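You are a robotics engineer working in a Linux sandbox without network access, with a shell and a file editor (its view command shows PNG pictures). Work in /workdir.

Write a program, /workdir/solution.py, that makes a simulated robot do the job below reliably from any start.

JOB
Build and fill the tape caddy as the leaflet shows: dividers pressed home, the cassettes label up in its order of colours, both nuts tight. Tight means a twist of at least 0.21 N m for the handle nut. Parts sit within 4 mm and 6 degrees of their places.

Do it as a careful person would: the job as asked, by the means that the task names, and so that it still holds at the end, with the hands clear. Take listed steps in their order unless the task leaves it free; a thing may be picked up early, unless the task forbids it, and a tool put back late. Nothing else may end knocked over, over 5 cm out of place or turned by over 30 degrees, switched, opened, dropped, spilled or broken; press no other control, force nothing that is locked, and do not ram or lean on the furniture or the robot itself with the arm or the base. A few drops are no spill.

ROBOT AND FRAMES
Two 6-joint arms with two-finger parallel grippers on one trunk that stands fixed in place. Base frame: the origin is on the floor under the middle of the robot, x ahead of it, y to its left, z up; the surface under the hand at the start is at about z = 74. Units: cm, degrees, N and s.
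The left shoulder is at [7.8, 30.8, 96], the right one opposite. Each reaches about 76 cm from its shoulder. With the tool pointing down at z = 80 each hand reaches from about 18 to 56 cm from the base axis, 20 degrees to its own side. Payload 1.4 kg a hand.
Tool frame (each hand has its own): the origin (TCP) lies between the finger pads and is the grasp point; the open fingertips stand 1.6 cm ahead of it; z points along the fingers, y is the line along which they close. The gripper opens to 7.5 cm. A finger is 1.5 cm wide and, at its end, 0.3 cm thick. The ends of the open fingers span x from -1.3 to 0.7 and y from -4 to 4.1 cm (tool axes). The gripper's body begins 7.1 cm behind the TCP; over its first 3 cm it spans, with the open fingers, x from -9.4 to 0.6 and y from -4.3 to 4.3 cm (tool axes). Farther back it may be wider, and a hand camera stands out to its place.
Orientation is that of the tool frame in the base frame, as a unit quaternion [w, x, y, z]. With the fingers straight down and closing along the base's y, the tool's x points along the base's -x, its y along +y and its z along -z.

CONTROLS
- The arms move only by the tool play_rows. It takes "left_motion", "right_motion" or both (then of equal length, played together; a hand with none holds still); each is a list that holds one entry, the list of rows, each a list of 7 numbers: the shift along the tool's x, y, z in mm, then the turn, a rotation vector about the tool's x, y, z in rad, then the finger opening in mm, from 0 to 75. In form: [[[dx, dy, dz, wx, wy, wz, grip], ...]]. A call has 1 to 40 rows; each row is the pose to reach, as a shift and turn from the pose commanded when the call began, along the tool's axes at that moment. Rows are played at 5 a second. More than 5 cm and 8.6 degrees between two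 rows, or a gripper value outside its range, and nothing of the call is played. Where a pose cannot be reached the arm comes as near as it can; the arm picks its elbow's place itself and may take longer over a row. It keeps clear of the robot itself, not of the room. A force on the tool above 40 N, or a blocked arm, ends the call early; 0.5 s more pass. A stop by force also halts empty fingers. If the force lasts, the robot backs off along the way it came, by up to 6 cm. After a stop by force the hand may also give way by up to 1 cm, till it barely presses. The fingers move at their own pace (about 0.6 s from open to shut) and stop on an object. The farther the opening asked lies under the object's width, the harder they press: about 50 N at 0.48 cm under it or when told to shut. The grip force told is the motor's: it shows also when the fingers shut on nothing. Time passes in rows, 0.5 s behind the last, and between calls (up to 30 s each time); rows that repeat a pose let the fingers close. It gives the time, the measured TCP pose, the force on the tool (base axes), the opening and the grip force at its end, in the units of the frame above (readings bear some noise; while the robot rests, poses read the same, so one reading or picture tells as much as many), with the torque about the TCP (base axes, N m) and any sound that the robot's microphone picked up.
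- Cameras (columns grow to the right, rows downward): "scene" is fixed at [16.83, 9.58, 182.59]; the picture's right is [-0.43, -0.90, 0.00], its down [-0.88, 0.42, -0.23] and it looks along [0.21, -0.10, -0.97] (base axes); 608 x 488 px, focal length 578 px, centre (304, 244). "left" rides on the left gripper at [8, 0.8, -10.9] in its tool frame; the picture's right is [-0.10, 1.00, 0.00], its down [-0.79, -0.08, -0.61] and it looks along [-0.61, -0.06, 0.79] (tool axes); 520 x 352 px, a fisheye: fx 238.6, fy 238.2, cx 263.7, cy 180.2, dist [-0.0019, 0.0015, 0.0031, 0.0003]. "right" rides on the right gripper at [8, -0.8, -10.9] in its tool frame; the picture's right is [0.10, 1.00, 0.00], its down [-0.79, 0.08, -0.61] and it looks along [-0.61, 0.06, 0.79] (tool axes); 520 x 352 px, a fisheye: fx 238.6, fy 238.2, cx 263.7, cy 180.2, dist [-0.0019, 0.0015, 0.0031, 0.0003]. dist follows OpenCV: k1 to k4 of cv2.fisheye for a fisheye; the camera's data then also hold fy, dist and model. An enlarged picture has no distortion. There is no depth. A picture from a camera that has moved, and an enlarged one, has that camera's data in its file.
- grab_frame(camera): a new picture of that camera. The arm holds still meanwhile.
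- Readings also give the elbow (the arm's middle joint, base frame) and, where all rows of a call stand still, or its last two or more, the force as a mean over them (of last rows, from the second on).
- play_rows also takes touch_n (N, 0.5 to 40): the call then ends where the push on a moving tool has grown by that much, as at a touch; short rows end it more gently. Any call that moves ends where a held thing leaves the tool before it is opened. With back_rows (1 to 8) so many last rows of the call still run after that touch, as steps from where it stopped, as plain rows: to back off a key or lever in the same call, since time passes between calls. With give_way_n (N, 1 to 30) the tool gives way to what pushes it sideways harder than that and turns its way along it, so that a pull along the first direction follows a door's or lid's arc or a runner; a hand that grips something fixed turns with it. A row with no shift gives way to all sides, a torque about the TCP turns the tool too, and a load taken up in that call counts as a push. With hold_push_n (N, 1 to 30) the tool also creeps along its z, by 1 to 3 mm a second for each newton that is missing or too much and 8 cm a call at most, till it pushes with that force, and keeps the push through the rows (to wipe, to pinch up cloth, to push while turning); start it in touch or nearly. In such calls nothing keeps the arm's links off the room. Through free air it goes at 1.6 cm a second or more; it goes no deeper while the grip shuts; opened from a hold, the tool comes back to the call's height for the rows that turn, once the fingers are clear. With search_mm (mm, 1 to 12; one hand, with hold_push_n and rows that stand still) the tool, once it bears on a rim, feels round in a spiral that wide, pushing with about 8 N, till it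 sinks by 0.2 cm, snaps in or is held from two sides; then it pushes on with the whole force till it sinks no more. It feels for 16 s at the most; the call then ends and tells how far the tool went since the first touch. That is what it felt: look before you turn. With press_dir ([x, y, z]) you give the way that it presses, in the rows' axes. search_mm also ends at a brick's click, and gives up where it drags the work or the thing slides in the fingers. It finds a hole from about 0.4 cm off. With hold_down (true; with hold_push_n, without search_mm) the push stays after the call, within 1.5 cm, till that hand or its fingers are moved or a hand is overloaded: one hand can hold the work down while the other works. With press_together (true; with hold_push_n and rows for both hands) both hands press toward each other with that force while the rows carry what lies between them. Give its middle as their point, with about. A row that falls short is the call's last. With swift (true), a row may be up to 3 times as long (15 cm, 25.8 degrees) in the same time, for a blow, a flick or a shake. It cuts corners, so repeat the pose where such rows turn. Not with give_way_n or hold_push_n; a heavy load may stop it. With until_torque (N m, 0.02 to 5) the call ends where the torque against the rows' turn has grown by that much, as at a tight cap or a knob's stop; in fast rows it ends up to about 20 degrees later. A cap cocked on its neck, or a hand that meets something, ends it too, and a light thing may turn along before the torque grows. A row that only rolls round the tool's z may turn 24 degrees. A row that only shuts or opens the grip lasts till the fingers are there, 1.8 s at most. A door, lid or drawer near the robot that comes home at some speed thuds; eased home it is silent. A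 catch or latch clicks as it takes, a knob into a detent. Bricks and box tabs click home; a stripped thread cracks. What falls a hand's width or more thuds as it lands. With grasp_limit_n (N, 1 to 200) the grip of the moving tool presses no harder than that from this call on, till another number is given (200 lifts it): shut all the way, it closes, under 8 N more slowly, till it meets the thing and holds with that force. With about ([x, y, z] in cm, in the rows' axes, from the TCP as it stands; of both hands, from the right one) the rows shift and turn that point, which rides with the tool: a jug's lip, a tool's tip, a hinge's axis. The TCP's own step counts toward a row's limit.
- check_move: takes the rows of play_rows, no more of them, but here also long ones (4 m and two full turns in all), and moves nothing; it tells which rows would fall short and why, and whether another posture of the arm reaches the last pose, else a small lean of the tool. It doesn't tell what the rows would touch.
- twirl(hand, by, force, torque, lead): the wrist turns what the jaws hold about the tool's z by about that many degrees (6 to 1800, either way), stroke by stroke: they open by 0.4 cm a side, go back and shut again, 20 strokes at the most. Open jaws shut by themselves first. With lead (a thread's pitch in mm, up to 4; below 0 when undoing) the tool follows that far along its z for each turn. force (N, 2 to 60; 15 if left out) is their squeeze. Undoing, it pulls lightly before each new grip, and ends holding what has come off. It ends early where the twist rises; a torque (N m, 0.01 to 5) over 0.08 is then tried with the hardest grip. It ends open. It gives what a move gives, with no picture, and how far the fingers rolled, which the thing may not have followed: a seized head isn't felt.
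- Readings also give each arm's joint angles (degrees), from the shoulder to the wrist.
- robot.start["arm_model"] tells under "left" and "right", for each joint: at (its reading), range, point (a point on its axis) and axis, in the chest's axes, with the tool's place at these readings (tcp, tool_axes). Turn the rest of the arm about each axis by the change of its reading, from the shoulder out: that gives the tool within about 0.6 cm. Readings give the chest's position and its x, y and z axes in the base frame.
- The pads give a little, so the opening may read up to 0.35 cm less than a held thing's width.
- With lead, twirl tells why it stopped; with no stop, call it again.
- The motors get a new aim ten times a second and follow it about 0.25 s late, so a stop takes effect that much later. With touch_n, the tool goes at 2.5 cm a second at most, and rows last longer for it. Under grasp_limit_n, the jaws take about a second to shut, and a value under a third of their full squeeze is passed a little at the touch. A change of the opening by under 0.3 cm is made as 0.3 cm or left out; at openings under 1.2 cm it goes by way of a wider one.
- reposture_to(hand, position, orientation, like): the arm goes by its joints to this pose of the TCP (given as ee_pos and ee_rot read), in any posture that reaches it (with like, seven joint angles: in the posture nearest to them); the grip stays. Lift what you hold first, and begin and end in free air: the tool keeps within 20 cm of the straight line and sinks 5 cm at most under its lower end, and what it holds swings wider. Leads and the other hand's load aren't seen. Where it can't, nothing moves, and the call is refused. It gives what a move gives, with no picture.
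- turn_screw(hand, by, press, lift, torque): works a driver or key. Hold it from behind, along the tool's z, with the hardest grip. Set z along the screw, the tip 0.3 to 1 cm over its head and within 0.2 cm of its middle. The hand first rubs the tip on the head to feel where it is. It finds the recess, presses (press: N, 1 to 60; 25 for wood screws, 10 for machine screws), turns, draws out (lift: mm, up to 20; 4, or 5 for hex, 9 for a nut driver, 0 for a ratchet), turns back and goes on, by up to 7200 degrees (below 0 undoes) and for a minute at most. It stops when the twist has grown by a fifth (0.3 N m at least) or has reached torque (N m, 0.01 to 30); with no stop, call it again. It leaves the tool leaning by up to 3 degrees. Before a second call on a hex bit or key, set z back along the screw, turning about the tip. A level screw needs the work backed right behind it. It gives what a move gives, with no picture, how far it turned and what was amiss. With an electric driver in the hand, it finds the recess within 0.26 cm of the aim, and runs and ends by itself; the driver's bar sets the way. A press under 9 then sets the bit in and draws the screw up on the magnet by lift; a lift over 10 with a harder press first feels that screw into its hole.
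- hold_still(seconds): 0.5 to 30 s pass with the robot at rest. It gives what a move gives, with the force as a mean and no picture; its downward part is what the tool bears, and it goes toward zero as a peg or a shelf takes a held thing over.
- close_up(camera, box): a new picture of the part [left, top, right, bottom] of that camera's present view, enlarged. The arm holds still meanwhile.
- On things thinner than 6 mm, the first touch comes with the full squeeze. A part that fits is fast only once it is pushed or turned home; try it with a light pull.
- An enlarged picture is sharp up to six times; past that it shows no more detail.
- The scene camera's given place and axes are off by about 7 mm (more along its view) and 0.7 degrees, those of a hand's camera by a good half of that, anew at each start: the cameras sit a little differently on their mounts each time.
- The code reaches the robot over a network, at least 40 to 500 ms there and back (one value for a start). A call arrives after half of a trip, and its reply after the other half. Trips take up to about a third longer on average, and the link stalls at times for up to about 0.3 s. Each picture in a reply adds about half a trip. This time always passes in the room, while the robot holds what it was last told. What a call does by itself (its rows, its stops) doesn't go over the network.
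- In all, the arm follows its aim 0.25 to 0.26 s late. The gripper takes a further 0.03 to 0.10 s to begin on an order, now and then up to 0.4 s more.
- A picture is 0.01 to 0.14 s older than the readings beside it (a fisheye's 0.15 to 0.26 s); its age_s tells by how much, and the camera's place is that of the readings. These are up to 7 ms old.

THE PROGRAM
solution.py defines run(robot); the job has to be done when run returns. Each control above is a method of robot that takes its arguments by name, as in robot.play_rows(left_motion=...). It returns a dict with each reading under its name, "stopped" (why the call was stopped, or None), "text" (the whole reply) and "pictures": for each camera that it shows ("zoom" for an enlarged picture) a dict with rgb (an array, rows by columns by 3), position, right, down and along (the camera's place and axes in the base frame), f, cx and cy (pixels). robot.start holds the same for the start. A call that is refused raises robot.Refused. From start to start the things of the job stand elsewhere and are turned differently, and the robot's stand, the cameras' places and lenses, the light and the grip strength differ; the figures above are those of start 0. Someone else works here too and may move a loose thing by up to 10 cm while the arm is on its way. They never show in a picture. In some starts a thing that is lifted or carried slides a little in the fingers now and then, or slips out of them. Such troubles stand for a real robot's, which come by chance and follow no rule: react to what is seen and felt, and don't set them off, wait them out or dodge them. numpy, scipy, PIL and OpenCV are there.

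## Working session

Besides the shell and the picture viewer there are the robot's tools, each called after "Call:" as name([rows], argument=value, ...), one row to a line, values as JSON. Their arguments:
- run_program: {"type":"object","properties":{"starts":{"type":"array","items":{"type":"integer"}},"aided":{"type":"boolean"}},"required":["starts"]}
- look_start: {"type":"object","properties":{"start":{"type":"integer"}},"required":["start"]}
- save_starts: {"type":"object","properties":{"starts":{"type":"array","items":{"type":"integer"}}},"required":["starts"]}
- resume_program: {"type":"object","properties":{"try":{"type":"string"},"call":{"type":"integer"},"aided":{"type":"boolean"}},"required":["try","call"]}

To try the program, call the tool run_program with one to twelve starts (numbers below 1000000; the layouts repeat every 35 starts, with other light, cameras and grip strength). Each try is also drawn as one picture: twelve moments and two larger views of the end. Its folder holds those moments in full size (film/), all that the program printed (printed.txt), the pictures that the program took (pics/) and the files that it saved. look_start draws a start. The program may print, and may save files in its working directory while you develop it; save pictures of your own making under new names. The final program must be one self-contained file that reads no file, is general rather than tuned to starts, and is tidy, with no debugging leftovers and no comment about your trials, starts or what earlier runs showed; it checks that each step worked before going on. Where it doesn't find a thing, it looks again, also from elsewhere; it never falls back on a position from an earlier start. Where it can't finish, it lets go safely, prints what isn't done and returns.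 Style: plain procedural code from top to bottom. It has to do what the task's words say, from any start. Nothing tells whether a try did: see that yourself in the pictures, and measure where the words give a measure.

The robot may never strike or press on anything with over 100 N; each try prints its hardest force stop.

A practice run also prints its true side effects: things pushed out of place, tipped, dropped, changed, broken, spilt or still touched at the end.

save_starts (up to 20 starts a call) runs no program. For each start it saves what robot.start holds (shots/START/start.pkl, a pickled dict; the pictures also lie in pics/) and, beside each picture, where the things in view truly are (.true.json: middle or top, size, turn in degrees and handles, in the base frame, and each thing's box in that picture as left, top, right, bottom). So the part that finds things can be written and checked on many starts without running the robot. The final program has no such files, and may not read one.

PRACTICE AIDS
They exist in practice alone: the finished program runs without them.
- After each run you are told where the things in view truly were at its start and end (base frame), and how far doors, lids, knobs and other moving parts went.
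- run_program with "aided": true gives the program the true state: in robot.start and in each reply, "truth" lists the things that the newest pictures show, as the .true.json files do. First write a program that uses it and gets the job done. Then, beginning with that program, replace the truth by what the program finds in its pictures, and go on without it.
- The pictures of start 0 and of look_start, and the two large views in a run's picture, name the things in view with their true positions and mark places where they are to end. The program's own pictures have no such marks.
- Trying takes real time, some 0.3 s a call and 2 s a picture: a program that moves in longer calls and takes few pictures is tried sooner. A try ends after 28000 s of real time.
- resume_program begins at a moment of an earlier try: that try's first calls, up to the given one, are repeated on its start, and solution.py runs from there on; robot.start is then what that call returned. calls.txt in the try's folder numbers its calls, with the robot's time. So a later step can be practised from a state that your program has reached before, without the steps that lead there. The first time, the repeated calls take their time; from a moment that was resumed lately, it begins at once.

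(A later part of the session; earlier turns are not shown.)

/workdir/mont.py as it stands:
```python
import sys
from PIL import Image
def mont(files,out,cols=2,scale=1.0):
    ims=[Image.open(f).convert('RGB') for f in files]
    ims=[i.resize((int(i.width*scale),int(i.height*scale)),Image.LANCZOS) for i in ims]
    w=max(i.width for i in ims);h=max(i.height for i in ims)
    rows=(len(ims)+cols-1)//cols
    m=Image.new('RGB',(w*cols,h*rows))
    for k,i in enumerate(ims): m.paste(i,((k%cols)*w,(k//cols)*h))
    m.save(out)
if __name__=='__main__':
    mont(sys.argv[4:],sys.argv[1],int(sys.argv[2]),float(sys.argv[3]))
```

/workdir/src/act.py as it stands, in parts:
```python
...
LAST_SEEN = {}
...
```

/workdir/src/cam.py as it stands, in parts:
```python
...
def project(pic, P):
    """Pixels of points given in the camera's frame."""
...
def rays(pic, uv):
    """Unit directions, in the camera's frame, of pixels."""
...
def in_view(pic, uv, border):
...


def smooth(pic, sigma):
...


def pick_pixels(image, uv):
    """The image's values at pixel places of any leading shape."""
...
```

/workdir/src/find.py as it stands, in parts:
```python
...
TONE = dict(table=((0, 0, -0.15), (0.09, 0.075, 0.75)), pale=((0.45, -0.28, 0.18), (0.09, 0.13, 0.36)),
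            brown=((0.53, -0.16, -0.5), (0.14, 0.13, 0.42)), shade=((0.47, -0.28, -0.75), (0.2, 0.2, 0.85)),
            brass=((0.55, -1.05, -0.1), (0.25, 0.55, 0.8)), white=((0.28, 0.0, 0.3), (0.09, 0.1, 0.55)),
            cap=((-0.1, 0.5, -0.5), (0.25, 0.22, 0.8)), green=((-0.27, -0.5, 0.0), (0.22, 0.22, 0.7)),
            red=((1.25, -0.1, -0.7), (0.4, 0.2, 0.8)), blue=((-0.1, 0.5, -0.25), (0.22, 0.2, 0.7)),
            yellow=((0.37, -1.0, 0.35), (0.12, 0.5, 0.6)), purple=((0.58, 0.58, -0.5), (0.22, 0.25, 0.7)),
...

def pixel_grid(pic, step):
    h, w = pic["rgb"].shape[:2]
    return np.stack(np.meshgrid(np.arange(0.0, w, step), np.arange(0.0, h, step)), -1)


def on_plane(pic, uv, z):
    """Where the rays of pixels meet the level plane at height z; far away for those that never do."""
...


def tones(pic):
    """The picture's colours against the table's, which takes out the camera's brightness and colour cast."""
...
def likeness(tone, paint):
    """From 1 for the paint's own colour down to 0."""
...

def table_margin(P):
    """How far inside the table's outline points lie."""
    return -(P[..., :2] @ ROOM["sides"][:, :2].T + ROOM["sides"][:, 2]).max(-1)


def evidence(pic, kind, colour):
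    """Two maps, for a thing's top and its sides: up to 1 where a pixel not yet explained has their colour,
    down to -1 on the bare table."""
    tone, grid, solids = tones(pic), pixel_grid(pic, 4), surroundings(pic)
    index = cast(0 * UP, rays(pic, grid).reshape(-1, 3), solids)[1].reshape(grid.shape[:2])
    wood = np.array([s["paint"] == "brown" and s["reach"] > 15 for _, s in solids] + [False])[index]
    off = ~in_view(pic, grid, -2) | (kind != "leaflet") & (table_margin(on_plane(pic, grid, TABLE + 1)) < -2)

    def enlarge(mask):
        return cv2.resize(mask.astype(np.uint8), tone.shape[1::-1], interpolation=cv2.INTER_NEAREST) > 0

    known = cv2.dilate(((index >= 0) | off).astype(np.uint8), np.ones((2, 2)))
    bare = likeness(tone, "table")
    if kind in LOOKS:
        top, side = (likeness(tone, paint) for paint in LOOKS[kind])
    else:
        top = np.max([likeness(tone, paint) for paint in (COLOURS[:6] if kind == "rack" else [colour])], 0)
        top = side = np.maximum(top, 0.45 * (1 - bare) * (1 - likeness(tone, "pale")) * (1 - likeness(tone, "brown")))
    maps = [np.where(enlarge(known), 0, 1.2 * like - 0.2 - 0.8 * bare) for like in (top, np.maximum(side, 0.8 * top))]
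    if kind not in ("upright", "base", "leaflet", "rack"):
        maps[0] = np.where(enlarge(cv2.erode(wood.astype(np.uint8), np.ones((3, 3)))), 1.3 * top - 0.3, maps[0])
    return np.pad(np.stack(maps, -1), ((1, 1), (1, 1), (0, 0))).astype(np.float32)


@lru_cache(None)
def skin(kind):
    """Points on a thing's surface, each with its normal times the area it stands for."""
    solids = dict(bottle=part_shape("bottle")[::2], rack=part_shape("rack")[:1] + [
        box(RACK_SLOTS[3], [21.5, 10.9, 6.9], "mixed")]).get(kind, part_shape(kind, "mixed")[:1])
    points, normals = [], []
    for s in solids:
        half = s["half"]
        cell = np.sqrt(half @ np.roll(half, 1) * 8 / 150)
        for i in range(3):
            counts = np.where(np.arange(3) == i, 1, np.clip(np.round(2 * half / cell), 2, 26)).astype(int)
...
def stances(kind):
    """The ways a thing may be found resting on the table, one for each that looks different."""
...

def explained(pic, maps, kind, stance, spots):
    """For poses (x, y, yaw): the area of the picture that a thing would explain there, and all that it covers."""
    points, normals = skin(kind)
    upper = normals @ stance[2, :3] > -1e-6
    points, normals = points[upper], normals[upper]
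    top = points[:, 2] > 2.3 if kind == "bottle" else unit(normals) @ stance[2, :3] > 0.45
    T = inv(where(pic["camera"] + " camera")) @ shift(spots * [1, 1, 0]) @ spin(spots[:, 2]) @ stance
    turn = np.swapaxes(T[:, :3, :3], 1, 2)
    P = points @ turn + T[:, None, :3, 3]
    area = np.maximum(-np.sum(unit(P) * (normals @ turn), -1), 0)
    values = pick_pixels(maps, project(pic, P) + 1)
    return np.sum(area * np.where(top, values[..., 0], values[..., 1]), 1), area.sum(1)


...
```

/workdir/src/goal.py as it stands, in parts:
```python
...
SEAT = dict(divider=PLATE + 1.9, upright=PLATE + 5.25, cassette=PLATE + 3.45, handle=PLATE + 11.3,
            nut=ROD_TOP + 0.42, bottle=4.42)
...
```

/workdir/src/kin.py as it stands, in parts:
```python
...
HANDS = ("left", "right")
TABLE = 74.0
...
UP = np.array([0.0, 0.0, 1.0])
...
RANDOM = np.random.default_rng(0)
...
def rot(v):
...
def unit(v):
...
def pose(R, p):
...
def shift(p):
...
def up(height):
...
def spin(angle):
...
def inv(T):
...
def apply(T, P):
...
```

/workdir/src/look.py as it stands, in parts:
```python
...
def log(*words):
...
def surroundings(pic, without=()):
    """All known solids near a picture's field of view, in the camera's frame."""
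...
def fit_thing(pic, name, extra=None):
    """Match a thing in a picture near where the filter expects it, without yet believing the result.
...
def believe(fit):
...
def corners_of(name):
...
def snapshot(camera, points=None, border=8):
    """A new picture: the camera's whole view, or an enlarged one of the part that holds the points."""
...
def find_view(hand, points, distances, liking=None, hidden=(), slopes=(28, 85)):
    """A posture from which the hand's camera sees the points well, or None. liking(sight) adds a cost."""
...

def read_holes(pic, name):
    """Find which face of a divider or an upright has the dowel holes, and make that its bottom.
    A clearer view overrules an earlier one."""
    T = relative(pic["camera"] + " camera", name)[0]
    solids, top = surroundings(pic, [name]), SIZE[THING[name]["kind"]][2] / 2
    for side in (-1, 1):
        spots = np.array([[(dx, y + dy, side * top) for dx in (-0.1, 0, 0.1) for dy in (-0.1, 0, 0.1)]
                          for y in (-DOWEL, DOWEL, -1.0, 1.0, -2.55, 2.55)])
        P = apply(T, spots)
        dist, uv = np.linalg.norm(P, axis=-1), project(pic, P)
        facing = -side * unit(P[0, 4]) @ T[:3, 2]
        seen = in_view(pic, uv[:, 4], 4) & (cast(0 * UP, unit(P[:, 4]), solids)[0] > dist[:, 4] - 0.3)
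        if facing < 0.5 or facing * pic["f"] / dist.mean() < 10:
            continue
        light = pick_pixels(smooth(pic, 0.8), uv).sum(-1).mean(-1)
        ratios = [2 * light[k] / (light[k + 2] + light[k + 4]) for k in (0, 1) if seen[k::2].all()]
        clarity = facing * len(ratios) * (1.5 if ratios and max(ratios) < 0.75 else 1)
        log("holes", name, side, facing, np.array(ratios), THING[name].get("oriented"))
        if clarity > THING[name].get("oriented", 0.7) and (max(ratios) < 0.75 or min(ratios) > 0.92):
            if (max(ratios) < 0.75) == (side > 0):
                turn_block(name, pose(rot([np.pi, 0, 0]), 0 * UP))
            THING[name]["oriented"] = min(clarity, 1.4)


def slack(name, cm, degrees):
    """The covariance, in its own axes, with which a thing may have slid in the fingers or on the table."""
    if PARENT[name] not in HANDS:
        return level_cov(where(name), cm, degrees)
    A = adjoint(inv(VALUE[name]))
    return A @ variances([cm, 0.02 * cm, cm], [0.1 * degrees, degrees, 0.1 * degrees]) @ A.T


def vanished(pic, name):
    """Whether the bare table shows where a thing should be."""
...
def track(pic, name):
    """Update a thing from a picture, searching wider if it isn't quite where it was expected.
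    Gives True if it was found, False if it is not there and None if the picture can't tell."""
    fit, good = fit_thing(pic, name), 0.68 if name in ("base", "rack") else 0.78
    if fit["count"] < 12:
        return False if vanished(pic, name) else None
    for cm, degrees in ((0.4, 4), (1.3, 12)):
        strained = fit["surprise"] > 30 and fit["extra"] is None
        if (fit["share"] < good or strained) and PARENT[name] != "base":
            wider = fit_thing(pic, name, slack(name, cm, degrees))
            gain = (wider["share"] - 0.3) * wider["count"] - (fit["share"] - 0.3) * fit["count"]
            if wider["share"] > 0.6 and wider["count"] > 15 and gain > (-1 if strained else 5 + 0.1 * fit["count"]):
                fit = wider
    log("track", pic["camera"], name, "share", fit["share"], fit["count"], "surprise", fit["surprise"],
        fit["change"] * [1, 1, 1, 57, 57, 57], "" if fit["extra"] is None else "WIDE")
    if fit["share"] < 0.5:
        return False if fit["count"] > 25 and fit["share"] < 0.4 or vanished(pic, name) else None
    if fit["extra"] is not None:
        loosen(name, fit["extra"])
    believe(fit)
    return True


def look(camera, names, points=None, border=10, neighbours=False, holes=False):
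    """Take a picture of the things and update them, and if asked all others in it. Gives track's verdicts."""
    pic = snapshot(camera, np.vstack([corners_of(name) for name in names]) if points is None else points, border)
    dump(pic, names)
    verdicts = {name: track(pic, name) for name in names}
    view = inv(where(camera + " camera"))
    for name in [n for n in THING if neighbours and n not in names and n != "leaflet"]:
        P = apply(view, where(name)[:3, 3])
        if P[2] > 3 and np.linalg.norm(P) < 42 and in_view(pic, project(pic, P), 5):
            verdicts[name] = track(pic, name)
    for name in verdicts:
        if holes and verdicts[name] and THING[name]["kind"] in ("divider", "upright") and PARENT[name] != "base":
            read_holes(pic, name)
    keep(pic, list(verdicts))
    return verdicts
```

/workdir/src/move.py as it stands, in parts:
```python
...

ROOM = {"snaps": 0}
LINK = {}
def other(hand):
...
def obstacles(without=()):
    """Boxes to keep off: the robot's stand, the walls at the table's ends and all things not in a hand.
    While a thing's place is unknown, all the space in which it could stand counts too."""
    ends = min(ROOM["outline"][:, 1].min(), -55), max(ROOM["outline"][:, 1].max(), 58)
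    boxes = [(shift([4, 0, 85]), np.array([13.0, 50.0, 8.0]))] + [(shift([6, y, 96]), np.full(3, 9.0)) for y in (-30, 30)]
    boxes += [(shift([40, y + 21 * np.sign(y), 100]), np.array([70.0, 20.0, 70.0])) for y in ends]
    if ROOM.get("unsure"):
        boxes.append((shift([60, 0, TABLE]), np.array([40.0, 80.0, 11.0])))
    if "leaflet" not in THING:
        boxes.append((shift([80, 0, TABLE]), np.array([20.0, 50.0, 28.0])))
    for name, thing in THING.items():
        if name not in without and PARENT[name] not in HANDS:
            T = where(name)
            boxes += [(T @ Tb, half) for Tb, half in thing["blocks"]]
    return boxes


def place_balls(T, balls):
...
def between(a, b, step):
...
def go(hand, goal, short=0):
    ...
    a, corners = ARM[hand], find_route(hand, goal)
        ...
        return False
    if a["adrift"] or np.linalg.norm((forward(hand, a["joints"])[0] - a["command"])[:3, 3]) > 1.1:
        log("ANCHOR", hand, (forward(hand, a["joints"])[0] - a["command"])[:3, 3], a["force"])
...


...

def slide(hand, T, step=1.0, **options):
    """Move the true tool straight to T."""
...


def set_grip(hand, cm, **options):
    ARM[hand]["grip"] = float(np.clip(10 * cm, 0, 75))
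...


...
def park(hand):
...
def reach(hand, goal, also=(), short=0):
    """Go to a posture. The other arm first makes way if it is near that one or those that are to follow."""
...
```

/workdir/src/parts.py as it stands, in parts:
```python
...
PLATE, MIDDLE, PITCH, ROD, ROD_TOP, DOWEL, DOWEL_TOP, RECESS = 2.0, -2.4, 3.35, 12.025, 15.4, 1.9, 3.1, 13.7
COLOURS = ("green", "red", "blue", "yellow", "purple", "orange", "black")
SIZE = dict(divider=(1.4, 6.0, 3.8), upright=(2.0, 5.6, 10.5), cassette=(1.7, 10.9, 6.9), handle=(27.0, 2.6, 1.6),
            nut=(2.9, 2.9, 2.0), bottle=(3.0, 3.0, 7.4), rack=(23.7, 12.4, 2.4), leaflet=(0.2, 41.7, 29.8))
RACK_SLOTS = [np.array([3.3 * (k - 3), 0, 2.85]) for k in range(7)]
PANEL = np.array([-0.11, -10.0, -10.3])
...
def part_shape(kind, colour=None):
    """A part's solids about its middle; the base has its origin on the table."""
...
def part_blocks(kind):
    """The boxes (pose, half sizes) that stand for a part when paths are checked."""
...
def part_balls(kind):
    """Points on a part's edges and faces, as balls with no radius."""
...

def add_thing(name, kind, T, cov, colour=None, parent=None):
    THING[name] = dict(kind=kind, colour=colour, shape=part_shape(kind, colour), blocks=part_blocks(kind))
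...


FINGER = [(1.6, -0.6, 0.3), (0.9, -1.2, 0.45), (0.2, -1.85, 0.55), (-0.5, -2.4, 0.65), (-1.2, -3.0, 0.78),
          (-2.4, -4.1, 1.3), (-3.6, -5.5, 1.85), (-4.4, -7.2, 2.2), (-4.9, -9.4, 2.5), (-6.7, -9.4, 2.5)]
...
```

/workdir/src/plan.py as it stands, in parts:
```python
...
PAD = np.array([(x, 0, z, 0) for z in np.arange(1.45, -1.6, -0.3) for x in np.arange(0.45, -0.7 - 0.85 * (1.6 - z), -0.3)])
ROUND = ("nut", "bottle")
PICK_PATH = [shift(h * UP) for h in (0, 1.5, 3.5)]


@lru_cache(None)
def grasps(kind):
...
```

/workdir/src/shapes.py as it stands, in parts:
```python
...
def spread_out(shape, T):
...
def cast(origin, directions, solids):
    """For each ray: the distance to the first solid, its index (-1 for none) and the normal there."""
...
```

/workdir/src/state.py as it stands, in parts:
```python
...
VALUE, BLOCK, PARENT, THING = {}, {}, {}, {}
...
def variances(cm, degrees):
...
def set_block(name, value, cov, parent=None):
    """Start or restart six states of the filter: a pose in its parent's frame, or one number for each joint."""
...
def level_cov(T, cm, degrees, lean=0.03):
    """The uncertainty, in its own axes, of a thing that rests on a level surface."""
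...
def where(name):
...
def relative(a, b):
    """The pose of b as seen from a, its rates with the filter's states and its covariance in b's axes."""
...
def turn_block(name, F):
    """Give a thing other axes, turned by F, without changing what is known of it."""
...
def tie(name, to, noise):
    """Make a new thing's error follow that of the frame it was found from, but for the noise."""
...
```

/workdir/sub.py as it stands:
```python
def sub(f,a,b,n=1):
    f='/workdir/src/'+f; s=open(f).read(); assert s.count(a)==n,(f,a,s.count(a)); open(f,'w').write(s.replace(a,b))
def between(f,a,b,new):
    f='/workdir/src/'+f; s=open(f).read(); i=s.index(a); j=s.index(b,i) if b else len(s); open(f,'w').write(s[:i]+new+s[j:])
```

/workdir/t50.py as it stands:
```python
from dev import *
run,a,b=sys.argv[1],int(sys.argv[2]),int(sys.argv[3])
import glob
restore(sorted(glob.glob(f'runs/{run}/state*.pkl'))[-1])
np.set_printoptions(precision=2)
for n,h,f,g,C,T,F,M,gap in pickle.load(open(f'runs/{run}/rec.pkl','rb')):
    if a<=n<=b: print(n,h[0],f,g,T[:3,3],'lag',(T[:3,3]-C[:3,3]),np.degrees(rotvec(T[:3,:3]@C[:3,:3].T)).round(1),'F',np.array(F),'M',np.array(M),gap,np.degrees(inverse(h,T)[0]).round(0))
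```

View /workdir/v/m.png

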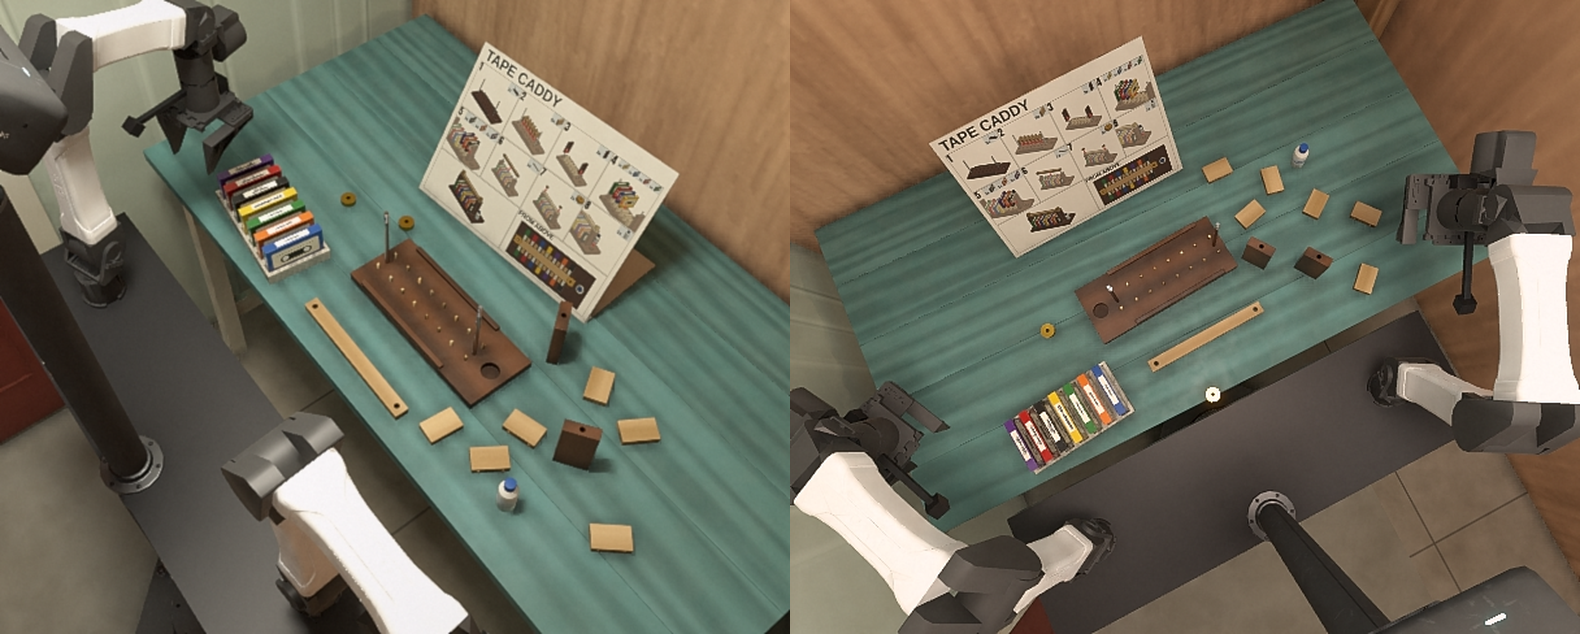

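```bash
cd /workdir && cat > /tmp/e2.py <<'E'
import sys; sys.path.insert(0,'/workdir')
from sub import *
between('move.py','def slide(','def set_grip','')
sub('move.py','["joints"])[0] - a["command"])[:3, 3]) > 1.1','["joints"])[0] - a["command"])[:3, 3]) > 0.9')
sub('move.py','''    if ROOM.get("unsure"):
        boxes.append((shift([60, 0, TABLE]), np.array([40.0, 80.0, 11.0])))
''','''    if ROOM["unsure"]:
        boxes.append((shift([60, 0, TABLE]), np.array([40.0, 80.0, ROOM["unsure"]])))
''')
sub('move.py','ROOM = {"snaps": 0}','ROOM = {"snaps": 0, "unsure": 0.0, "planned": []}')
sub('move.py','''            boxes += [(T @ Tb, half) for Tb, half in thing["blocks"]]
    return boxes''','''            boxes += [(T @ Tb, half) for Tb, half in thing["blocks"]]
    return boxes + ROOM["planned"]''')
between('find.py','LOOKS = ','def pixel_grid','''TONE.update(dict.fromkeys(("tray", "sticker", "steel"), ((0.28, 0.0, -0.2), (0.14, 0.14, 1.3))),
            gleam=((0.35, -0.12, 0.6), (0.12, 0.25, 0.35)))
# The colours of a thing's top and those of its sides.
LOOKS = dict(base=("brown", "shade"), divider=("pale", "shade"), handle=("pale", "shade"), upright=("brown", "shade"),
             nut=("brass gleam", "brass"), bottle=("cap", "white"), leaflet=("white", "white"))
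LEVEL, ASKEW = 0.03, 6.0


''')
between('find.py','def table_margin','@lru_cache','''def table_margin(P):
    """How far inside the table's outline points lie, and in front of or beside the leaflet."""
    margin = -(P[..., :2] @ ROOM["sides"][:, :2].T + ROOM["sides"][:, 2]).max(-1)
    if "leaflet" in THING:
        T = where("leaflet")
        back, aside = np.moveaxis((P[..., :2] - T[:2, 3]) @ unit(T[:2, :2].T).T, -1, 0)
        margin = np.minimum(margin, np.maximum(-7.5 - back, np.abs(aside) - 22))
    return margin


def evidence(pic, kind, colour):
    """Three maps. For a thing's top and for its sides: up to 1 where a pixel has their colour and nothing known
    explains it, down to -1 where it shows something else that is known. The third has the distance to that."""
    tone, grid, solids = tones(pic), pixel_grid(pic, 4), surroundings(pic)
    depth, index = (v.reshape(grid.shape[:2]) for v in cast(0 * UP, rays(pic, grid).reshape(-1, 3), solids)[:2])
    paints = np.array([s["paint"] if s["reach"] < 20 and s["paint"] in TONE else "" for _, s in solids] + ["table"])[index]
    off = ~in_view(pic, grid, -2) | (kind != "leaflet") & (index < 0) & (table_margin(on_plane(pic, grid, TABLE + 1)) < -3)

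    def enlarge(cells, grow):
        cells = cv2.dilate(cells.astype(np.float32), np.ones((grow, grow)))
        return cv2.resize(cells, tone.shape[1::-1], interpolation=cv2.INTER_NEAREST)

    def like(names):
        return np.max([likeness(tone, paint) for paint in names.split()], 0)

    known = like("table")
    for paint in set(paints.flat) - {"", "table"}:
        known = np.maximum(known, like(paint + " shade" * (paint in ("pale", "brown"))) * enlarge(paints == paint, 4))
    if kind in LOOKS:
        top, side = map(like, LOOKS[kind])
    else:
        top = like(" ".join(COLOURS[:6]) if kind == "rack" else colour)
        top = side = np.maximum(top, 0.45 * (1 - known) * (1 - like("pale brown")))
    blank = enlarge(off | (paints == ""), 2) > 0
    maps = [np.where(blank, 0, own - known - 0.2 * (1 - own) * (1 - known)) for own in (top, np.maximum(side, 0.8 * top))]
    return np.pad(np.stack(maps + [enlarge(np.minimum(depth, 999), 2)], -1), ((1, 1), (1, 1), (0, 0))).astype(np.float32)


''')
between('find.py','def explained',None,'''def explained(pic, maps, kind, T):
    """For poses of a thing: the area of the picture that it would explain there, and all that it covers."""
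    points, normals = skin(kind)
    top = points[:, 2] > 2.3 if kind == "bottle" else T[:, 2, :3] @ unit(normals).T > 0.45
    T = inv(where(pic["camera"] + " camera")) @ T
    turn = np.swapaxes(T[:, :3, :3], 1, 2)
    P = points @ turn + T[:, None, :3, 3]
    dist, values = np.linalg.norm(P, axis=-1), pick_pixels(maps, project(pic, P) + 1)
    area = np.maximum(-np.sum(P * (normals @ turn), -1), 0) / dist
    return np.sum(area * (dist < values[..., 2] + 0.5) * np.where(top, values[..., 0], values[..., 1]), 1), area.sum(1)


def relief(near):
    """A function that lets poses of a part come down on the known things round a point."""
    steps = np.arange(-30, 30, 0.3)
    sky = np.stack([*np.meshgrid(near[0] + steps, near[1] + steps), np.full((200, 200), TABLE + 20)], -1).reshape(-1, 3)
    solids = [pair for name, thing in THING.items() if name != "leaflet" and PARENT[name] not in HANDS
              for pair in spread_out(thing["shape"], where(name))]
    heights = np.maximum(20 - cast(sky, np.tile(-UP, (len(sky), 1)), solids)[0], 0).reshape(200, 200)
    heights = cv2.erode(heights.astype(np.float32), np.ones((2, 2)))

    def come_down(kind, T):
        P = place_balls(T, part_balls(kind))[..., :3]
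        return up((TABLE + pick_pixels(heights, (P[..., :2] - near[:2] + 30) / 0.3) - P[..., 2]).max(1)) @ T

    return come_down


def climb(pic, maps, kind, T, come_down=None):
    """Improve a guess by trial, on its level or else lying anyhow. Gives the area explained, its share and the pose."""
    size = np.abs(skin(kind)[0]).max()
    for width in np.geomspace(1, 0.1, 16 if come_down else 7):
        d = width * RANDOM.standard_normal((70, 6)) * np.repeat([0.25 * size ** 0.8, 0.5 / size ** 0.4], 3)
        d *= [1, 1, 0, bool(come_down), bool(come_down), 1]
        d[0] = 0
        tries = pose(Rotation.from_rotvec(d[:, 3:]).as_matrix() @ T[:3, :3], T[:3, 3] + d[:, :3])
        tries = come_down(kind, tries) if come_down else tries
        gain, area = explained(pic, maps, kind, tries)
        T = tries[np.argmax(gain)]
    return gain.max(), gain.max() / area[np.argmax(gain)], T


def guesses(pic, kind, colour=None, near=None, reach=np.inf, count=4, fallen=False):
    """The poses at which a thing of this kind best explains what is unexplained in a picture, best first, each with
    the degrees by which it may lean. A fallen thing may also lie anyhow on others or stand in a slot."""
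    maps, found = evidence(pic, kind, colour), []
    seeds = np.argwhere(cv2.blur(maps[1:-1, 1:-1, 0], (3, 3)) > 0.55)[:, ::-1].astype(float)
    size = np.abs(skin(kind)[0]).max()
    for stance in stances(kind) + [None] * fallen:
        top = TABLE + 5 if stance is None else stance[2, 3] if kind == "leaflet" else apply(stance, skin(kind)[0])[:, 2].max()
        P = on_plane(pic, seeds, top + RANDOM.uniform(-4, 5, len(seeds)) * (stance is None))
        P = P[(table_margin(P) > -2) & (np.linalg.norm(P[:, :2] - (0 if near is None else near[:2]), axis=1) < reach)]
        if len(P) < 4:
            continue
        P = P[np.unique(np.round(P[:, :2] / min(size / 4, 2.0)), axis=0, return_index=True)[1]]
        P = P[RANDOM.integers(len(P), size=6000 if stance is None else min(60 * len(P), 2400))] * [1, 1, 0]
        T, come_down = shift(P) @ spin(RANDOM.uniform(-1, 1, len(P)) * (0.8 if kind == "leaflet" else np.pi)), None
        if stance is None:
            leans = Rotation.from_rotvec(RANDOM.normal(0, 0.3, (len(P), 3)) * RANDOM.random((len(P), 1))).as_matrix()
            come_down = relief(near)
            T = come_down(kind, T @ pose(leans, 0 * UP) @ pose(np.array(stances(kind))[RANDOM.integers(
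                len(stances(kind)), size=len(P)), :3, :3], 0 * UP))
        else:
            T = T @ stance
        score = explained(pic, maps, kind, T)[0]
        for k in range(count + 4 * (stance is None)):
            if score.max() > 0:
                best = T[np.argmax(score)]
                score[np.linalg.norm(T[:, :2, 3] - best[:2, 3], axis=1) < (0.15 if stance is None and k < 4 else 0.8) * size] = 0
                gain, share, best = climb(pic, maps, kind, best, come_down)
                found.append((0.88 * gain, share, best, ASKEW) if stance is None else (gain, share, best, LEVEL))
    if fallen and kind == "cassette":
        slots = [where("rack") @ shift(slot) for slot in RACK_SLOTS]
        slots += [where("base") @ shift([MIDDLE + PITCH * (k - 3), 0, SEAT[kind]]) for k in range(7)]
        for T, gain, area in zip(slots, *explained(pic, maps, kind, np.array(slots))):
            found.append((1.5 * gain, 4 * gain / area, T, ASKEW / 3))
    found = sorted((guess for guess in found if guess[1] > (0.15 if fallen else 0.3) and table_margin(guess[2][:3, 3]) > -0.5),
                   key=lambda guess: -guess[0])
    log("guesses", kind, [(round(float(g), 1), round(float(q), 2), T[:3, 3].round(1).tolist(), lean) for g, q, T, lean in found[:4]])
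    return [guess[2:] for guess in found]


def suppose(pic, name, T, lean):
    """Enter a thing at a pose that was guessed from a picture."""
    add_thing(name, T, level_cov(T, 8.0, 25, 1.0 if name == "leaflet" else lean))
    camera, size = pic["camera"] + " camera", THING[name]["shape"][0]["reach"]
    sight = unit(relative(name, camera)[0][:3, 3])
    noise = variances(0.15 + 0.05 * size, 2 + 12 / size + lean)
    noise[:3, :3] += 9.0 * np.outer(sight, sight)
    tie(name, camera, noise)


def find_in(pic, name):
    """Look for a thing in a picture and check each guess in an enlarged one. Tells whether it was found."""
    kind, fallen, tried = kind_of(name), name in LAST_SEEN, []
    found = guesses(pic, kind, name, LAST_SEEN[name], 24, fallen=True) if fallen else []
    for T, lean in found + guesses(pic, kind, name):
        if len(tried) == 4 or any(np.linalg.norm(T[:2, 3] - p) < 2.5 for p in tried):
            continue
        tried.append(T[:2, 3])
        suppose(pic, name, T, lean)
        corners, size = corners_of(name), THING.pop(name)["shape"][0]["reach"]
        close = snapshot(pic["camera"], corners, 25 if fallen else 10)
        options = guesses(close, kind, name, T[:3, 3], size + 2, 1, fallen)[:5 if fallen else 2]
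        options += [(G @ spin(np.pi), lean) for G, lean in options if kind == "base"]
        marks = []
        for G, lean in options:
            suppose(close, name, G, lean)
            fit = fit_thing(close, name)
            marks.append(fit["share"] * min(fit["count"] / 25, 1) - 0.01 * lean - 0.03 * len(marks) * (kind != "base"))
        log("marks", name, np.array(marks))
        if marks and max(marks) > dict(base=0.45, rack=0.45, leaflet=0.45, bottle=0.58).get(kind, 0.62 if fallen else 0.7):
            suppose(close, name, *options[np.argmax(marks)])
            believe(fit_thing(close, name))
            read_ends(close, name)
            return True
        THING.pop(name, None)
    return False
''')
between('parts.py','def add_thing','FINGER = ','''def kind_of(name):
    return "cassette" if name in COLOURS else name.split()[0]


def add_thing(name, T, cov, parent=None):
    THING[name] = dict(kind=kind_of(name), shape=part_shape(kind_of(name), name), blocks=part_blocks(kind_of(name)))
    set_block(name, T, cov, parent)


''')
between('look.py','def read_holes','def slack','''def read_ends(pic, name):
    """Find which face of a divider or an upright has the dowel holes, and make that its bottom, or which face of
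    a cassette has the label, and make that its top. A clearer view overrules an earlier one."""
    kind = THING[name]["kind"]
    if kind not in MARKED or PARENT[name] == "base":
        return
    T, solids, labelled = relative(pic["camera"] + " camera", name)[0], surroundings(pic, [name]), kind == "cassette"
    for side in (-1, 1):
        P = apply(T, [[(dx, s * y + dy, side * SIZE[kind][2] / 2) for dx in (-0.1, 0, 0.1) for dy in (-0.1, 0, 0.1)]
                      for y in MARKED[kind] for s in (-1, 1)])
        dist, uv = np.linalg.norm(P, axis=-1), project(pic, P)
        facing = -side * unit(P[0, 4]) @ T[:3, 2]
        seen = in_view(pic, uv[:, 4], 4) & (cast(0 * UP, unit(P[:, 4]), solids)[0] > dist[:, 4] - 0.3)
        if facing < 0.5 or facing * pic["f"] / dist.mean() < 10:
            continue
        rgb = pick_pixels(smooth(pic, 0.8), uv).mean(1)
        light = 1 / (rgb.min(1) + 10) if labelled else rgb.sum(1)
        ratios = [2 * light[k] / (light[k + 2] + light[k + 4]) for k in (0, 1) if seen[k::2].all()]
        marked = bool(ratios) and max(ratios) < 0.75
        plain = bool(ratios) and min(ratios) > 0.92 and (not labelled or likeness(pick_pixels(tones(pic), uv[seen]), name).mean() > 0.3)
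        clarity = facing * len(ratios) * (1.5 if marked else plain)
        log("holes", name, side, facing, np.array(ratios), marked, plain, THING[name].get("oriented"))
        if clarity > THING[name].get("oriented", 0.7):
            if marked == ((side > 0) != labelled):
                log("FLIP", name)
                turn_block(name, pose(rot([np.pi, 0, 0]), 0 * UP))
            THING[name]["oriented"] = min(clarity, 1.4)
            return


''')
sub('look.py','def read_ends','''# Where on an end face its mark lies, and two places beside the mark.
MARKED = dict(divider=(DOWEL, 1.0, 2.55), upright=(DOWEL, 1.0, 2.55), cassette=(2.7, 3.9, 4.7))


def read_ends''')
sub('look.py','''        if holes and verdicts[name] and THING[name]["kind"] in ("divider", "upright") and PARENT[name] != "base":
            read_holes(pic, name)''','''        if ends and verdicts[name]:
            read_ends(pic, name)''')
sub('look.py','neighbours=False, holes=False','neighbours=False, ends=False')
sub('look.py','''    if fit["share"] < 0.5:
        return False if fit["count"] > 25 and fit["share"] < 0.4 or vanished(pic, name) else None
''','''    if name in FIXTURES and (fit["share"] < 0.55 and fit["count"] > 30 or fit["extra"] is not None and fit["surprise"] > 150):
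        return False
    if fit["share"] < 0.5:
        return False if fit["count"] > 25 and fit["share"] < 0.4 or vanished(pic, name) else None
''')
sub('look.py','0.68 if name in ("base", "rack") else 0.78','0.68 if name in FIXTURES else 0.78')
sub('look.py','def read_ends','def read_ends')
sub('parts.py','RACK_SLOTS = ','FIXTURES, ROUND = ("base", "rack", "leaflet"), ("nut", "bottle")\nRACK_SLOTS = ')
sub('plan.py','ROUND = ("nut", "bottle")\n','')
sub('look.py','# Where on an end face','''def take_view(hand, points, distances, **options):
    """Bring a hand's camera to where it sees the points; the other arm makes way if need be. Tells whether it did."""
    for retry in (False, True):
        if not retry or park(other(hand)):
            q = find_view(hand, points, distances, **options)
            if q is not None and reach(hand, q):
                return True
    return False


# Where on an end face''')
E
python /tmp/e2.py && grep -n "holes=\|read_holes\|add_thing\|\"colour\"\]\|unsure" src/{act,fit,job,look,survey,screw,plan,goal,find,move}.py | cut -c1-150
```

```text
src/act.py:102:    gone = [name for name, verdict in look(camera, names, holes=True, **options).items()
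src/act.py:115:    look(PARENT[name], [name], holes=True)
src/survey.py:51:    before, ROOM["unsure"] = ROOM.get("unsure"), True
src/survey.py:63:    ROOM["unsure"] = before
src/survey.py:127:    ROOM.update(lens=LINK["robot"].start["pictures"]["scene"], unsure=True)
src/survey.py:143:        add_thing(colour, "cassette", shift(slot), variances([0.1, 0.15, 0.03], [0.1, 1.0, 0.7]), colour, "rack")
src/survey.py:145:    ROOM["unsure"] = False
src/find.py:221:    add_thing(name, T, level_cov(T, 8.0, 25, 1.0 if name == "leaflet" else lean))
src/move.py:5:ROOM = {"snaps": 0, "unsure": 0.0, "planned": []}
src/move.py:19:    if ROOM["unsure"]:
src/move.py:20:        boxes.append((shift([60, 0, TABLE]), np.array([40.0, 80.0, ROOM["unsure"]])))
```

```bash
cd /workdir && for f in src/{kin,state,cam,shapes,parts,track,look,find,move,plan,goal,survey,act,fit,screw,job}.py; do cmp -s $f old/src_ctx7a/$(basename $f) || echo "changed $f"; done; grep -n "^def " src/find.py src/move.py src/look.py | cut -c1-120; cat src/devtruth.py | head -20
```

```text
changed src/state.py
changed src/parts.py
changed src/look.py
changed src/find.py
changed src/move.py
changed src/plan.py
src/find.py:21:def pixel_grid(pic, step):
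src/find.py:26:def on_plane(pic, uv, z):
src/find.py:33:def tones(pic):
src/find.py:46:def likeness(tone, paint):
src/find.py:52:def map_table(pic):
src/find.py:63:def table_margin(P):
src/find.py:73:def evidence(pic, kind, colour):
src/find.py:102:def skin(kind):
src/find.py:124:def stances(kind):
src/find.py:137:def explained(pic, maps, kind, T):
src/find.py:149:def relief(near):
src/find.py:165:def climb(pic, maps, kind, T, come_down=None):
src/find.py:179:def guesses(pic, kind, colour=None, near=None, reach=np.inf, count=4, fallen=False):
src/find.py:219:def suppose(pic, name, T, lean):
src/find.py:229:def find_in(pic, name):
src/move.py:9:def other(hand):
src/move.py:13:def obstacles(without=()):
src/move.py:30:def place_balls(T, balls):
src/move.py:35:def box_gap(points, T, half):
src/move.py:40:def clearance(balls, boxes, limit=3.0):
src/move.py:56:def tool_at(hand, q):
src/move.py:60:def carried_balls(hand):
src/move.py:66:def bulk(hand, q):
src/move.py:77:def arms_gap(mine, theirs):
src/move.py:82:def posture_gap(hand, q, boxes, limit=3.0):
src/move.py:90:def travel(a, b):
src/move.py:95:def between(a, b, step):
src/move.py:100:def higher(hand, q, height):
src/move.py:111:def roomier(hand, q, boxes):
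src/move.py:121:def find_route(hand, goal):
src/move.py:151:def take_in(reply):
src/move.py:160:def cut_short(reply):
src/move.py:164:def allowed(hand, T):
src/move.py:176:def anchor(hand, T):
src/move.py:188:def play(hand, poses, **options):
src/move.py:207:def rows_through(hand, postures, step):
src/move.py:220:def go(hand, goal, short=0):
src/move.py:238:def line(A, B, step, turn=4 * DEG):
src/move.py:244:def reading_for(hand, T):
src/move.py:248:def set_grip(hand, cm, **options):
src/move.py:256:def park(hand):
src/move.py:260:def reach(hand, goal, also=(), short=0):
src/move.py:268:def nudge(hand, T, step=0.6, gain=1.0):
src/move.py:274:def lag(hand):
src/move.py:279:def rise(hand, height):
src/look.py:5:def log(*words):
src/look.py:9:def keep(*words):
src/look.py:13:def dump(*words):
src/look.py:17:def checkpoint(*words):
src/look.py:21:def adopt(pic, camera):
src/look.py:28:def surroundings(pic, without=()):
src/look.py:49:def picture_noise(name, T):
src/look.py:58:def riders(name):
src/look.py:62:def fit_thing(pic, name, extra=None):
src/look.py:75:def believe(fit):
src/look.py:79:def corners_of(name):
src/look.py:85:def snapshot(camera, points=None, border=8):
src/look.py:107:def calibrate_mount(hand, pics):
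src/look.py:134:def share_seen(hand, C, points, hidden=()):
src/look.py:146:def find_view(hand, points, distances, liking=None, hidden=(), slopes=(28, 85)):
src/look.py:171:def take_view(hand, points, distances, **options):
src/look.py:185:def read_ends(pic, name):
src/look.py:215:def slack(name, cm, degrees):
src/look.py:223:def vanished(pic, name):
src/look.py:232:def track(pic, name):
src/look.py:257:def look(camera, names, points=None, border=10, neighbours=False, ends=False):
def add_truth(things,cm=0.1,deg=0.7):
    n={}
    for t in things:
        kind=t['name'].split()[-1]; col=t['name'].split()[0] if kind=='cassette' else None
        n[kind]=n.get(kind,0)+1
        name=col or (kind+' %d'%n[kind] if kind in('divider','upright') else kind)
        T=shift(t['centre'])@spin(t['yaw']*DEG)
        if kind=='base': T[2,3]=TABLE
        if t['tilt']==90: T=T@pose(rot([0,np.pi/2,0]),0*UP)
        if kind=='cassette': T[2,3]=78.05
        add_thing(name,kind,T,level_cov(T,cm,deg,0.5 if kind=='cassette' else 0.03),col)
def goal_poses(kind,x):
    z=dict(divider=PLATE+1.9,upright=PLATE+5.25,cassette=PLATE+3.45,handle=PLATE+11.3,nut=ROD_TOP+0.55,bottle=0.8+3.7)[kind]
    yaws=np.arange(24)*15*DEG if kind in ROUND else (0,np.pi)
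    G=[where('base')@shift([x,0,z])@spin(a) for a in yaws]
    if kind=='handle': G+=[g@pose(rot([np.pi,0,0]),0*UP) for g in G]
    return G
```

```bash
cd /workdir && grep -h "ODD" runs/024_start*/log.txt | sed 's/^[^O]*ODD//' | sed 's/[0-9][0-9.]*/N/g' | cut -c1-230 | sort | uniq -c | sort -rn | head -20; grep -B6 -A6 "left the tool" runs/024_start3/log.txt | cut -c1-220
```

```text
     66  {'heard': 'snap'}
     18  {'left hand out of reach, approached as far as the arm can': 'row N (row N: joint N at its end (N is at the shoulder); short by N cm and N degrees)'}
      2  {'stopped': 'stopped in row N (left hand): the held thing left the tool; the commanded pose is now the measured one'}
      2  {'heard': 'thud'}
      1  {'right hand out of reach, approached as far as the arm can': 'row N (row N: joint N at its end (N is at the shoulder); short by N cm and N degrees)'}
      1  {'left hand out of reach, approached as far as the arm can': 'row N (row N: the arm would meet the other arm; short by N cm and N degrees)'}
      1  {'left hand out of reach, approached as far as the arm can': "row N (row N: the arm can't take that pose from this posture; short by N cm and N degrees)"}
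[621 993s 58] track left purple share 0.92 113 surprise 10.5 [ 0.05  0.    0.02 -0.06  0.2  -0.11] 
[622 995s 58] settled 1 0.0993 [-1.8 -1.2 -0.2]
[626 999s 58] track left red share 0.884 147 surprise 0.196 [ 0.01 -0.03  0.02 -0.04 -0.05  0.02] 
[626 999s 58] settled 0 0.0218 [-0.3  0.  -0.5]
[627 1002s 58] gripped red 1.67 1.7
[629 1004s 58] track left red share 0.892 120 surprise 1.46 [ 0.01  0.06  0.06  0.3  -0.08  0.06] 
[631 1012s 59] play_rows ODD {'stopped': 'stopped in row 4 (left hand): the held thing left the tool; the commanded pose is now the measured one'}
[632 1016s 59] LOST red
[632 1016s 59] SETBACK fit
[633 1016s 59] track scene base share 0.734 293 surprise 2.18 [-0.02  0.03  0.   -0.03 -0.04 -0.05] WIDE
[633 1016s 59] track scene rack share 0.82 61 surprise 0.536 [-0.01 -0.01 -0.01 -0.01  0.03  0.  ] 
[633 1016s 59] track scene nut 1 share 0.864 22 surprise 0.218 [-0.   -0.2  -0.17  0.05 -0.03  0.  ] 
[633 1016s 59] track scene nut 2 share 0.909 22 surprise 0.169 [-0.16 -0.11 -0.17  0.05 -0.02  0.  ] 
```

```bash
cd /workdir && grep -n "left the tool\|thud" runs/024_start*/log.txt | cut -c1-200; python t50.py 024_start3 627 632 | cut -c1-200; f=$(grep -l "left the tool" runs/024_start*/log.txt | grep -v start3); grep -B8 -A8 "left the tool" $f | cut -c1-170
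```

```text
runs/024_start10/log.txt:1861:[1376 2447s 162] play_rows ODD {'stopped': 'stopped in row 4 (left hand): the held thing left the tool; the commanded pose is now the measured one'}
runs/024_start10/log.txt:1912:[1419 2526s 168] play_rows ODD {'heard': 'thud'}
runs/024_start10/log.txt:1992:[1489 2646s 176] play_rows ODD {'heard': 'thud'}
runs/024_start3/log.txt:816:[631 1012s 59] play_rows ODD {'stopped': 'stopped in row 4 (left hand): the held thing left the tool; the commanded pose is now the measured one'}
627 l set_grip pick [44.3  37.31 81.44] lag [-0.1   0.04  0.03] [-0.   0.1 -0.2] F [-0.21 -0.03  0.87] M [ 0.   -0.02  0.  ] 1.67 [-11.  31. 103.  33.  81. -34.]
628 l rise pick [44.23 37.37 89.64] lag [-0.11  0.04 -0.29] [0.  0.1 0.1] F [ 1.9  1.1 -1.3] M [ 0.    0.05 -0.03] 1.67 [-11.  24.  93.  50.  81. -34.]
630 r go park [ 21.5  -40.68  99.58] lag [0.11 0.11 0.07] [ 0.1 -0.2  0.4] F [ 0.6 -0.5  0.5] M [ 0.01 -0.02  0.01] 7.49 [-35. -16. 114.  74.  90.  -0.]
631 l go reach [45.37 35.66 94.19] lag [-4.53 27.69  3.24] [ -0.    0.5 -21.1] F [-1.6 -0.8 -1.1] M [-0.03 -0.02 -0.07] 0.0 [ -8.  24.  83.  60.  82. -30.]
632 l go reach [49.84  7.97 90.97] lag [-0.06  0.    0.02] [-0.1 -0.2 -0.2] F [-0.65  0.3  -0.28] M [-0.03  0.02 -0.02] 0.0 [27. 49. 51. 66. 97. 25.]
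[1365 2429s 162] track left upright 2 share 0.892 37 surprise 1.51 [-0.02  0.02  0.01 -0.12  0.08  0.01] 
[1365 2429s 162] track left green share 0.935 31 surprise 0.805 [ 0.01  0.02  0.    0.03 -0.03  0.04] 
[1367 2432s 162] track left nut 1 share 0.947 76 surprise 4.12 [-0.01  0.03 -0.08 -0.05  0.01  0.02] 
[1368 2434s 162] settled 1 0.0718 [-1.3 -0.6 -0.1]
[1372 2439s 162] track left nut 1 share 0.936 110 surprise 0.494 [-0.01  0.03 -0.01  0.03 -0.03  0.01] 
[1372 2439s 162] settled 0 0.0541 [ 0.6 -0.4  0.3]
[1373 2442s 162] gripped nut 1 2.89 2.9
[1375 2445s 162] track left nut 1 share 0.8 75 surprise 1.27 [-0.   -0.01 -0.06  0.18 -0.17 -0.01] 
[1376 2447s 162] play_rows ODD {'stopped': 'stopped in row 4 (left hand): the held thing left the tool; the commanded pose is now the measured one'}
[1377 2453s 162] LOST nut 1
[1377 2453s 162] SETBACK fit
[1378 2453s 162] track scene base share 1 82 surprise 0.847 [ 0.01 -0.02  0.    0.03  0.    0.07] 
[1378 2453s 162] track scene rack share 0.765 34 surprise 0.198 [-0.02  0.   -0.02 -0.   -0.01 -0.03] 
[1378 2453s 162] track scene bottle share 0.864 22 surprise 0.0418 [-0.   -0.   -0.01  0.04  0.04  0.  ] 
[1378 2453s 163] track scene upright 1 share 0.894 47 surprise 0.0489 [ 0.   -0.    0.01 -0.03 -0.01  0.  ] 
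[1379 2453s 163] guesses nut []
[1381 2458s 163] guesses nut []
```

```bash
cd /workdir && python t50.py 024_start10 1372 1378 | cut -c1-200; awk -F'[][ ]' '$2>=1378 && $2<=1500' runs/024_start10/log.txt | grep -v "track\|settled\|guesses nut \[\]\|sink\|sighted" | cut -c1-190 | head -30; ls runs/024_start10/pics | tail -5; grep -n "1376\|1377\|1378" runs/024_start10/calls.txt | head -5 | cut -c1-200
```

```text
1373 l set_grip pick [49.8  28.93 76.38] lag [-0.18  0.3   0.18] [ 0.6  0.1 -0. ] F [0.12 0.34 2.06] M [0.05 0.06 0.  ] 2.89 [ -9.  40. 112.   3.  49. -56.]
1374 l rise pick [49.51 29.11 79.83] lag [-0.3   0.17 -0.02] [0.4 0.6 0.2] F [-0.2 -0.8 -0.5] M [-0.03  0.   -0.03] 2.89 [ -9.  34. 111.  11.  50. -56.]
1376 l go reach [49.7  29.18 86.49] lag [-5.86 34.35 -8.64] [  8.   -0.1 -57.5] F [ 2.   1.1 -0.1] M [-0.01  0.01 -0.04] 0.96 [ -9.  26. 105.  24.  50. -56.]
1377 l go reach [55.69 -5.19 95.27] lag [ 0.13 -0.02  0.14] [ 0.  -0.3 -0.2] F [-2.2  2.3  0.2] M [ 0.06 -0.02  0.02] 0.0 [ 40.  50.  50.  37. 117.  34.]
[1383 2462s 163] guesses nut [(2.5, 0.4, [45.7, 26.6, 75.0])]
[1384 2462s 163] guesses nut [(3.0, 0.48, [45.7, 26.2, 75.0])]
[1384 2462s 163] marks nut 1 [0.48]
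[1386 2466s 164] guesses nut [(2.8, 0.43, [45.8, 26.7, 75.0]), (2.7, 0.42, [45.9, 26.6, 75.0])]
[1387 2466s 164] guesses nut [(3.6, 0.55, [45.7, 26.3, 75.0])]
[1387 2466s 164] marks nut 1 [0.61]
[1387 2466s 165] PLAN nut 1 2.4 [('left', 2.9, [56.0, -3.5, 89.8])]
[1396 2486s 166] gripped nut 1 2.89 2.9
[1419 2526s 168] play_rows ODD {'heard': 'thud'}
[1422 2528s 168] FITTED nut 1 False 0 [ 0.58 -0.78  1.19 -0.2  -0.46  0.3 ]
[1425 2532s 168] inspected nut 1 False 0.457
[1428 2536s 168] inspected nut 1 False 0.464
[1428 2536s 168] SETBACK fit
[1429 2536s 169] PLAN nut 1 1.92 [('left', 2.9, [56.0, -3.5, 89.8])]
[1431 2540s 170] LOST nut 1
[1431 2540s 170] SETBACK pick
[1433 2540s 170] guesses nut [(5.1, 0.68, [67.0, -1.9, 75.0]), (5.1, 0.68, [67.0, -1.9, 75.0]), (5.1, 0.68, [67.0, -1.9, 75.0])]
[1434 2540s 170] guesses nut [(5.1, 0.68, [66.9, -2.0, 75.0])]
[1434 2540s 170] marks nut 1 [0.76]
[1434 2540s 171] PLAN nut 1 3.21 [('right', 2.9, [56.0, -3.5, 89.8])]
[1437 2554s 171] LOST nut 1
[1437 2554s 171] SETBACK pick
[1441 2559s 171] guesses nut [(2.4, 0.38, [67.3, -2.2, 75.0])]
[1442 2559s 171] guesses nut [(3.0, 0.46, [66.9, -2.4, 75.0])]
[1442 2559s 171] marks nut 1 [0.55]
[1449 2578s 172] guesses nut [(4.8, 0.63, [67.1, -1.9, 75.0])]
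[1450 2578s 173] guesses nut [(5.2, 0.69, [67.1, -1.8, 75.0])]
[1450 2578s 173] marks nut 1 [0.77]
[1450 2578s 173] PLAN nut 1 4.02 [('right', 2.9, [56.0, -3.5, 89.8])]
[1465 2607s 174] gripped nut 1 2.81 2.9
986_left.png
987_zoom.json
987_zoom.png
988_zoom.json
988_zoom.png
742:742 1378.1 s play_rows
743:743 1378.6 s close_up
1376:1376 2447.1 s play_rows
1377:1377 2453.0 s play_rows
1378:1378 2453.4 s close_up
```

```bash
cd /workdir && ls runs/024_start10/o13[6-9]* runs/024_start10/o14[0-2]*; python mont.py v/m.png 3 0.8 runs/024_start10/o1372.jpg runs/024_start10/o1375.jpg runs/024_start10/o139[0-9].jpg runs/024_start10/o140[0-3].jpg
```

```text
runs/024_start10/o1363.jpg
runs/024_start10/o1365.jpg
runs/024_start10/o1367.jpg
runs/024_start10/o1372.jpg
runs/024_start10/o1375.jpg
runs/024_start10/o1378.jpg
runs/024_start10/o1379.jpg
runs/024_start10/o1381.jpg
runs/024_start10/o1384.jpg
runs/024_start10/o1387.jpg
runs/024_start10/o1389.jpg
runs/024_start10/o1391.jpg
runs/024_start10/o1395.jpg
runs/024_start10/o1398.jpg
runs/024_start10/o1400.jpg
runs/024_start10/o1401.jpg
runs/024_start10/o1402.jpg
runs/024_start10/o1405.jpg
runs/024_start10/o1406.jpg
runs/024_start10/o1407.jpg
runs/024_start10/o1409.jpg
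runs/024_start10/o1410.jpg
runs/024_start10/o1421.jpg
runs/024_start10/o1422.jpg
runs/024_start10/o1424.jpg
runs/024_start10/o1425.jpg
runs/024_start10/o1427.jpg
runs/024_start10/o1428.jpg
runs/024_start10/o1429.jpg
```

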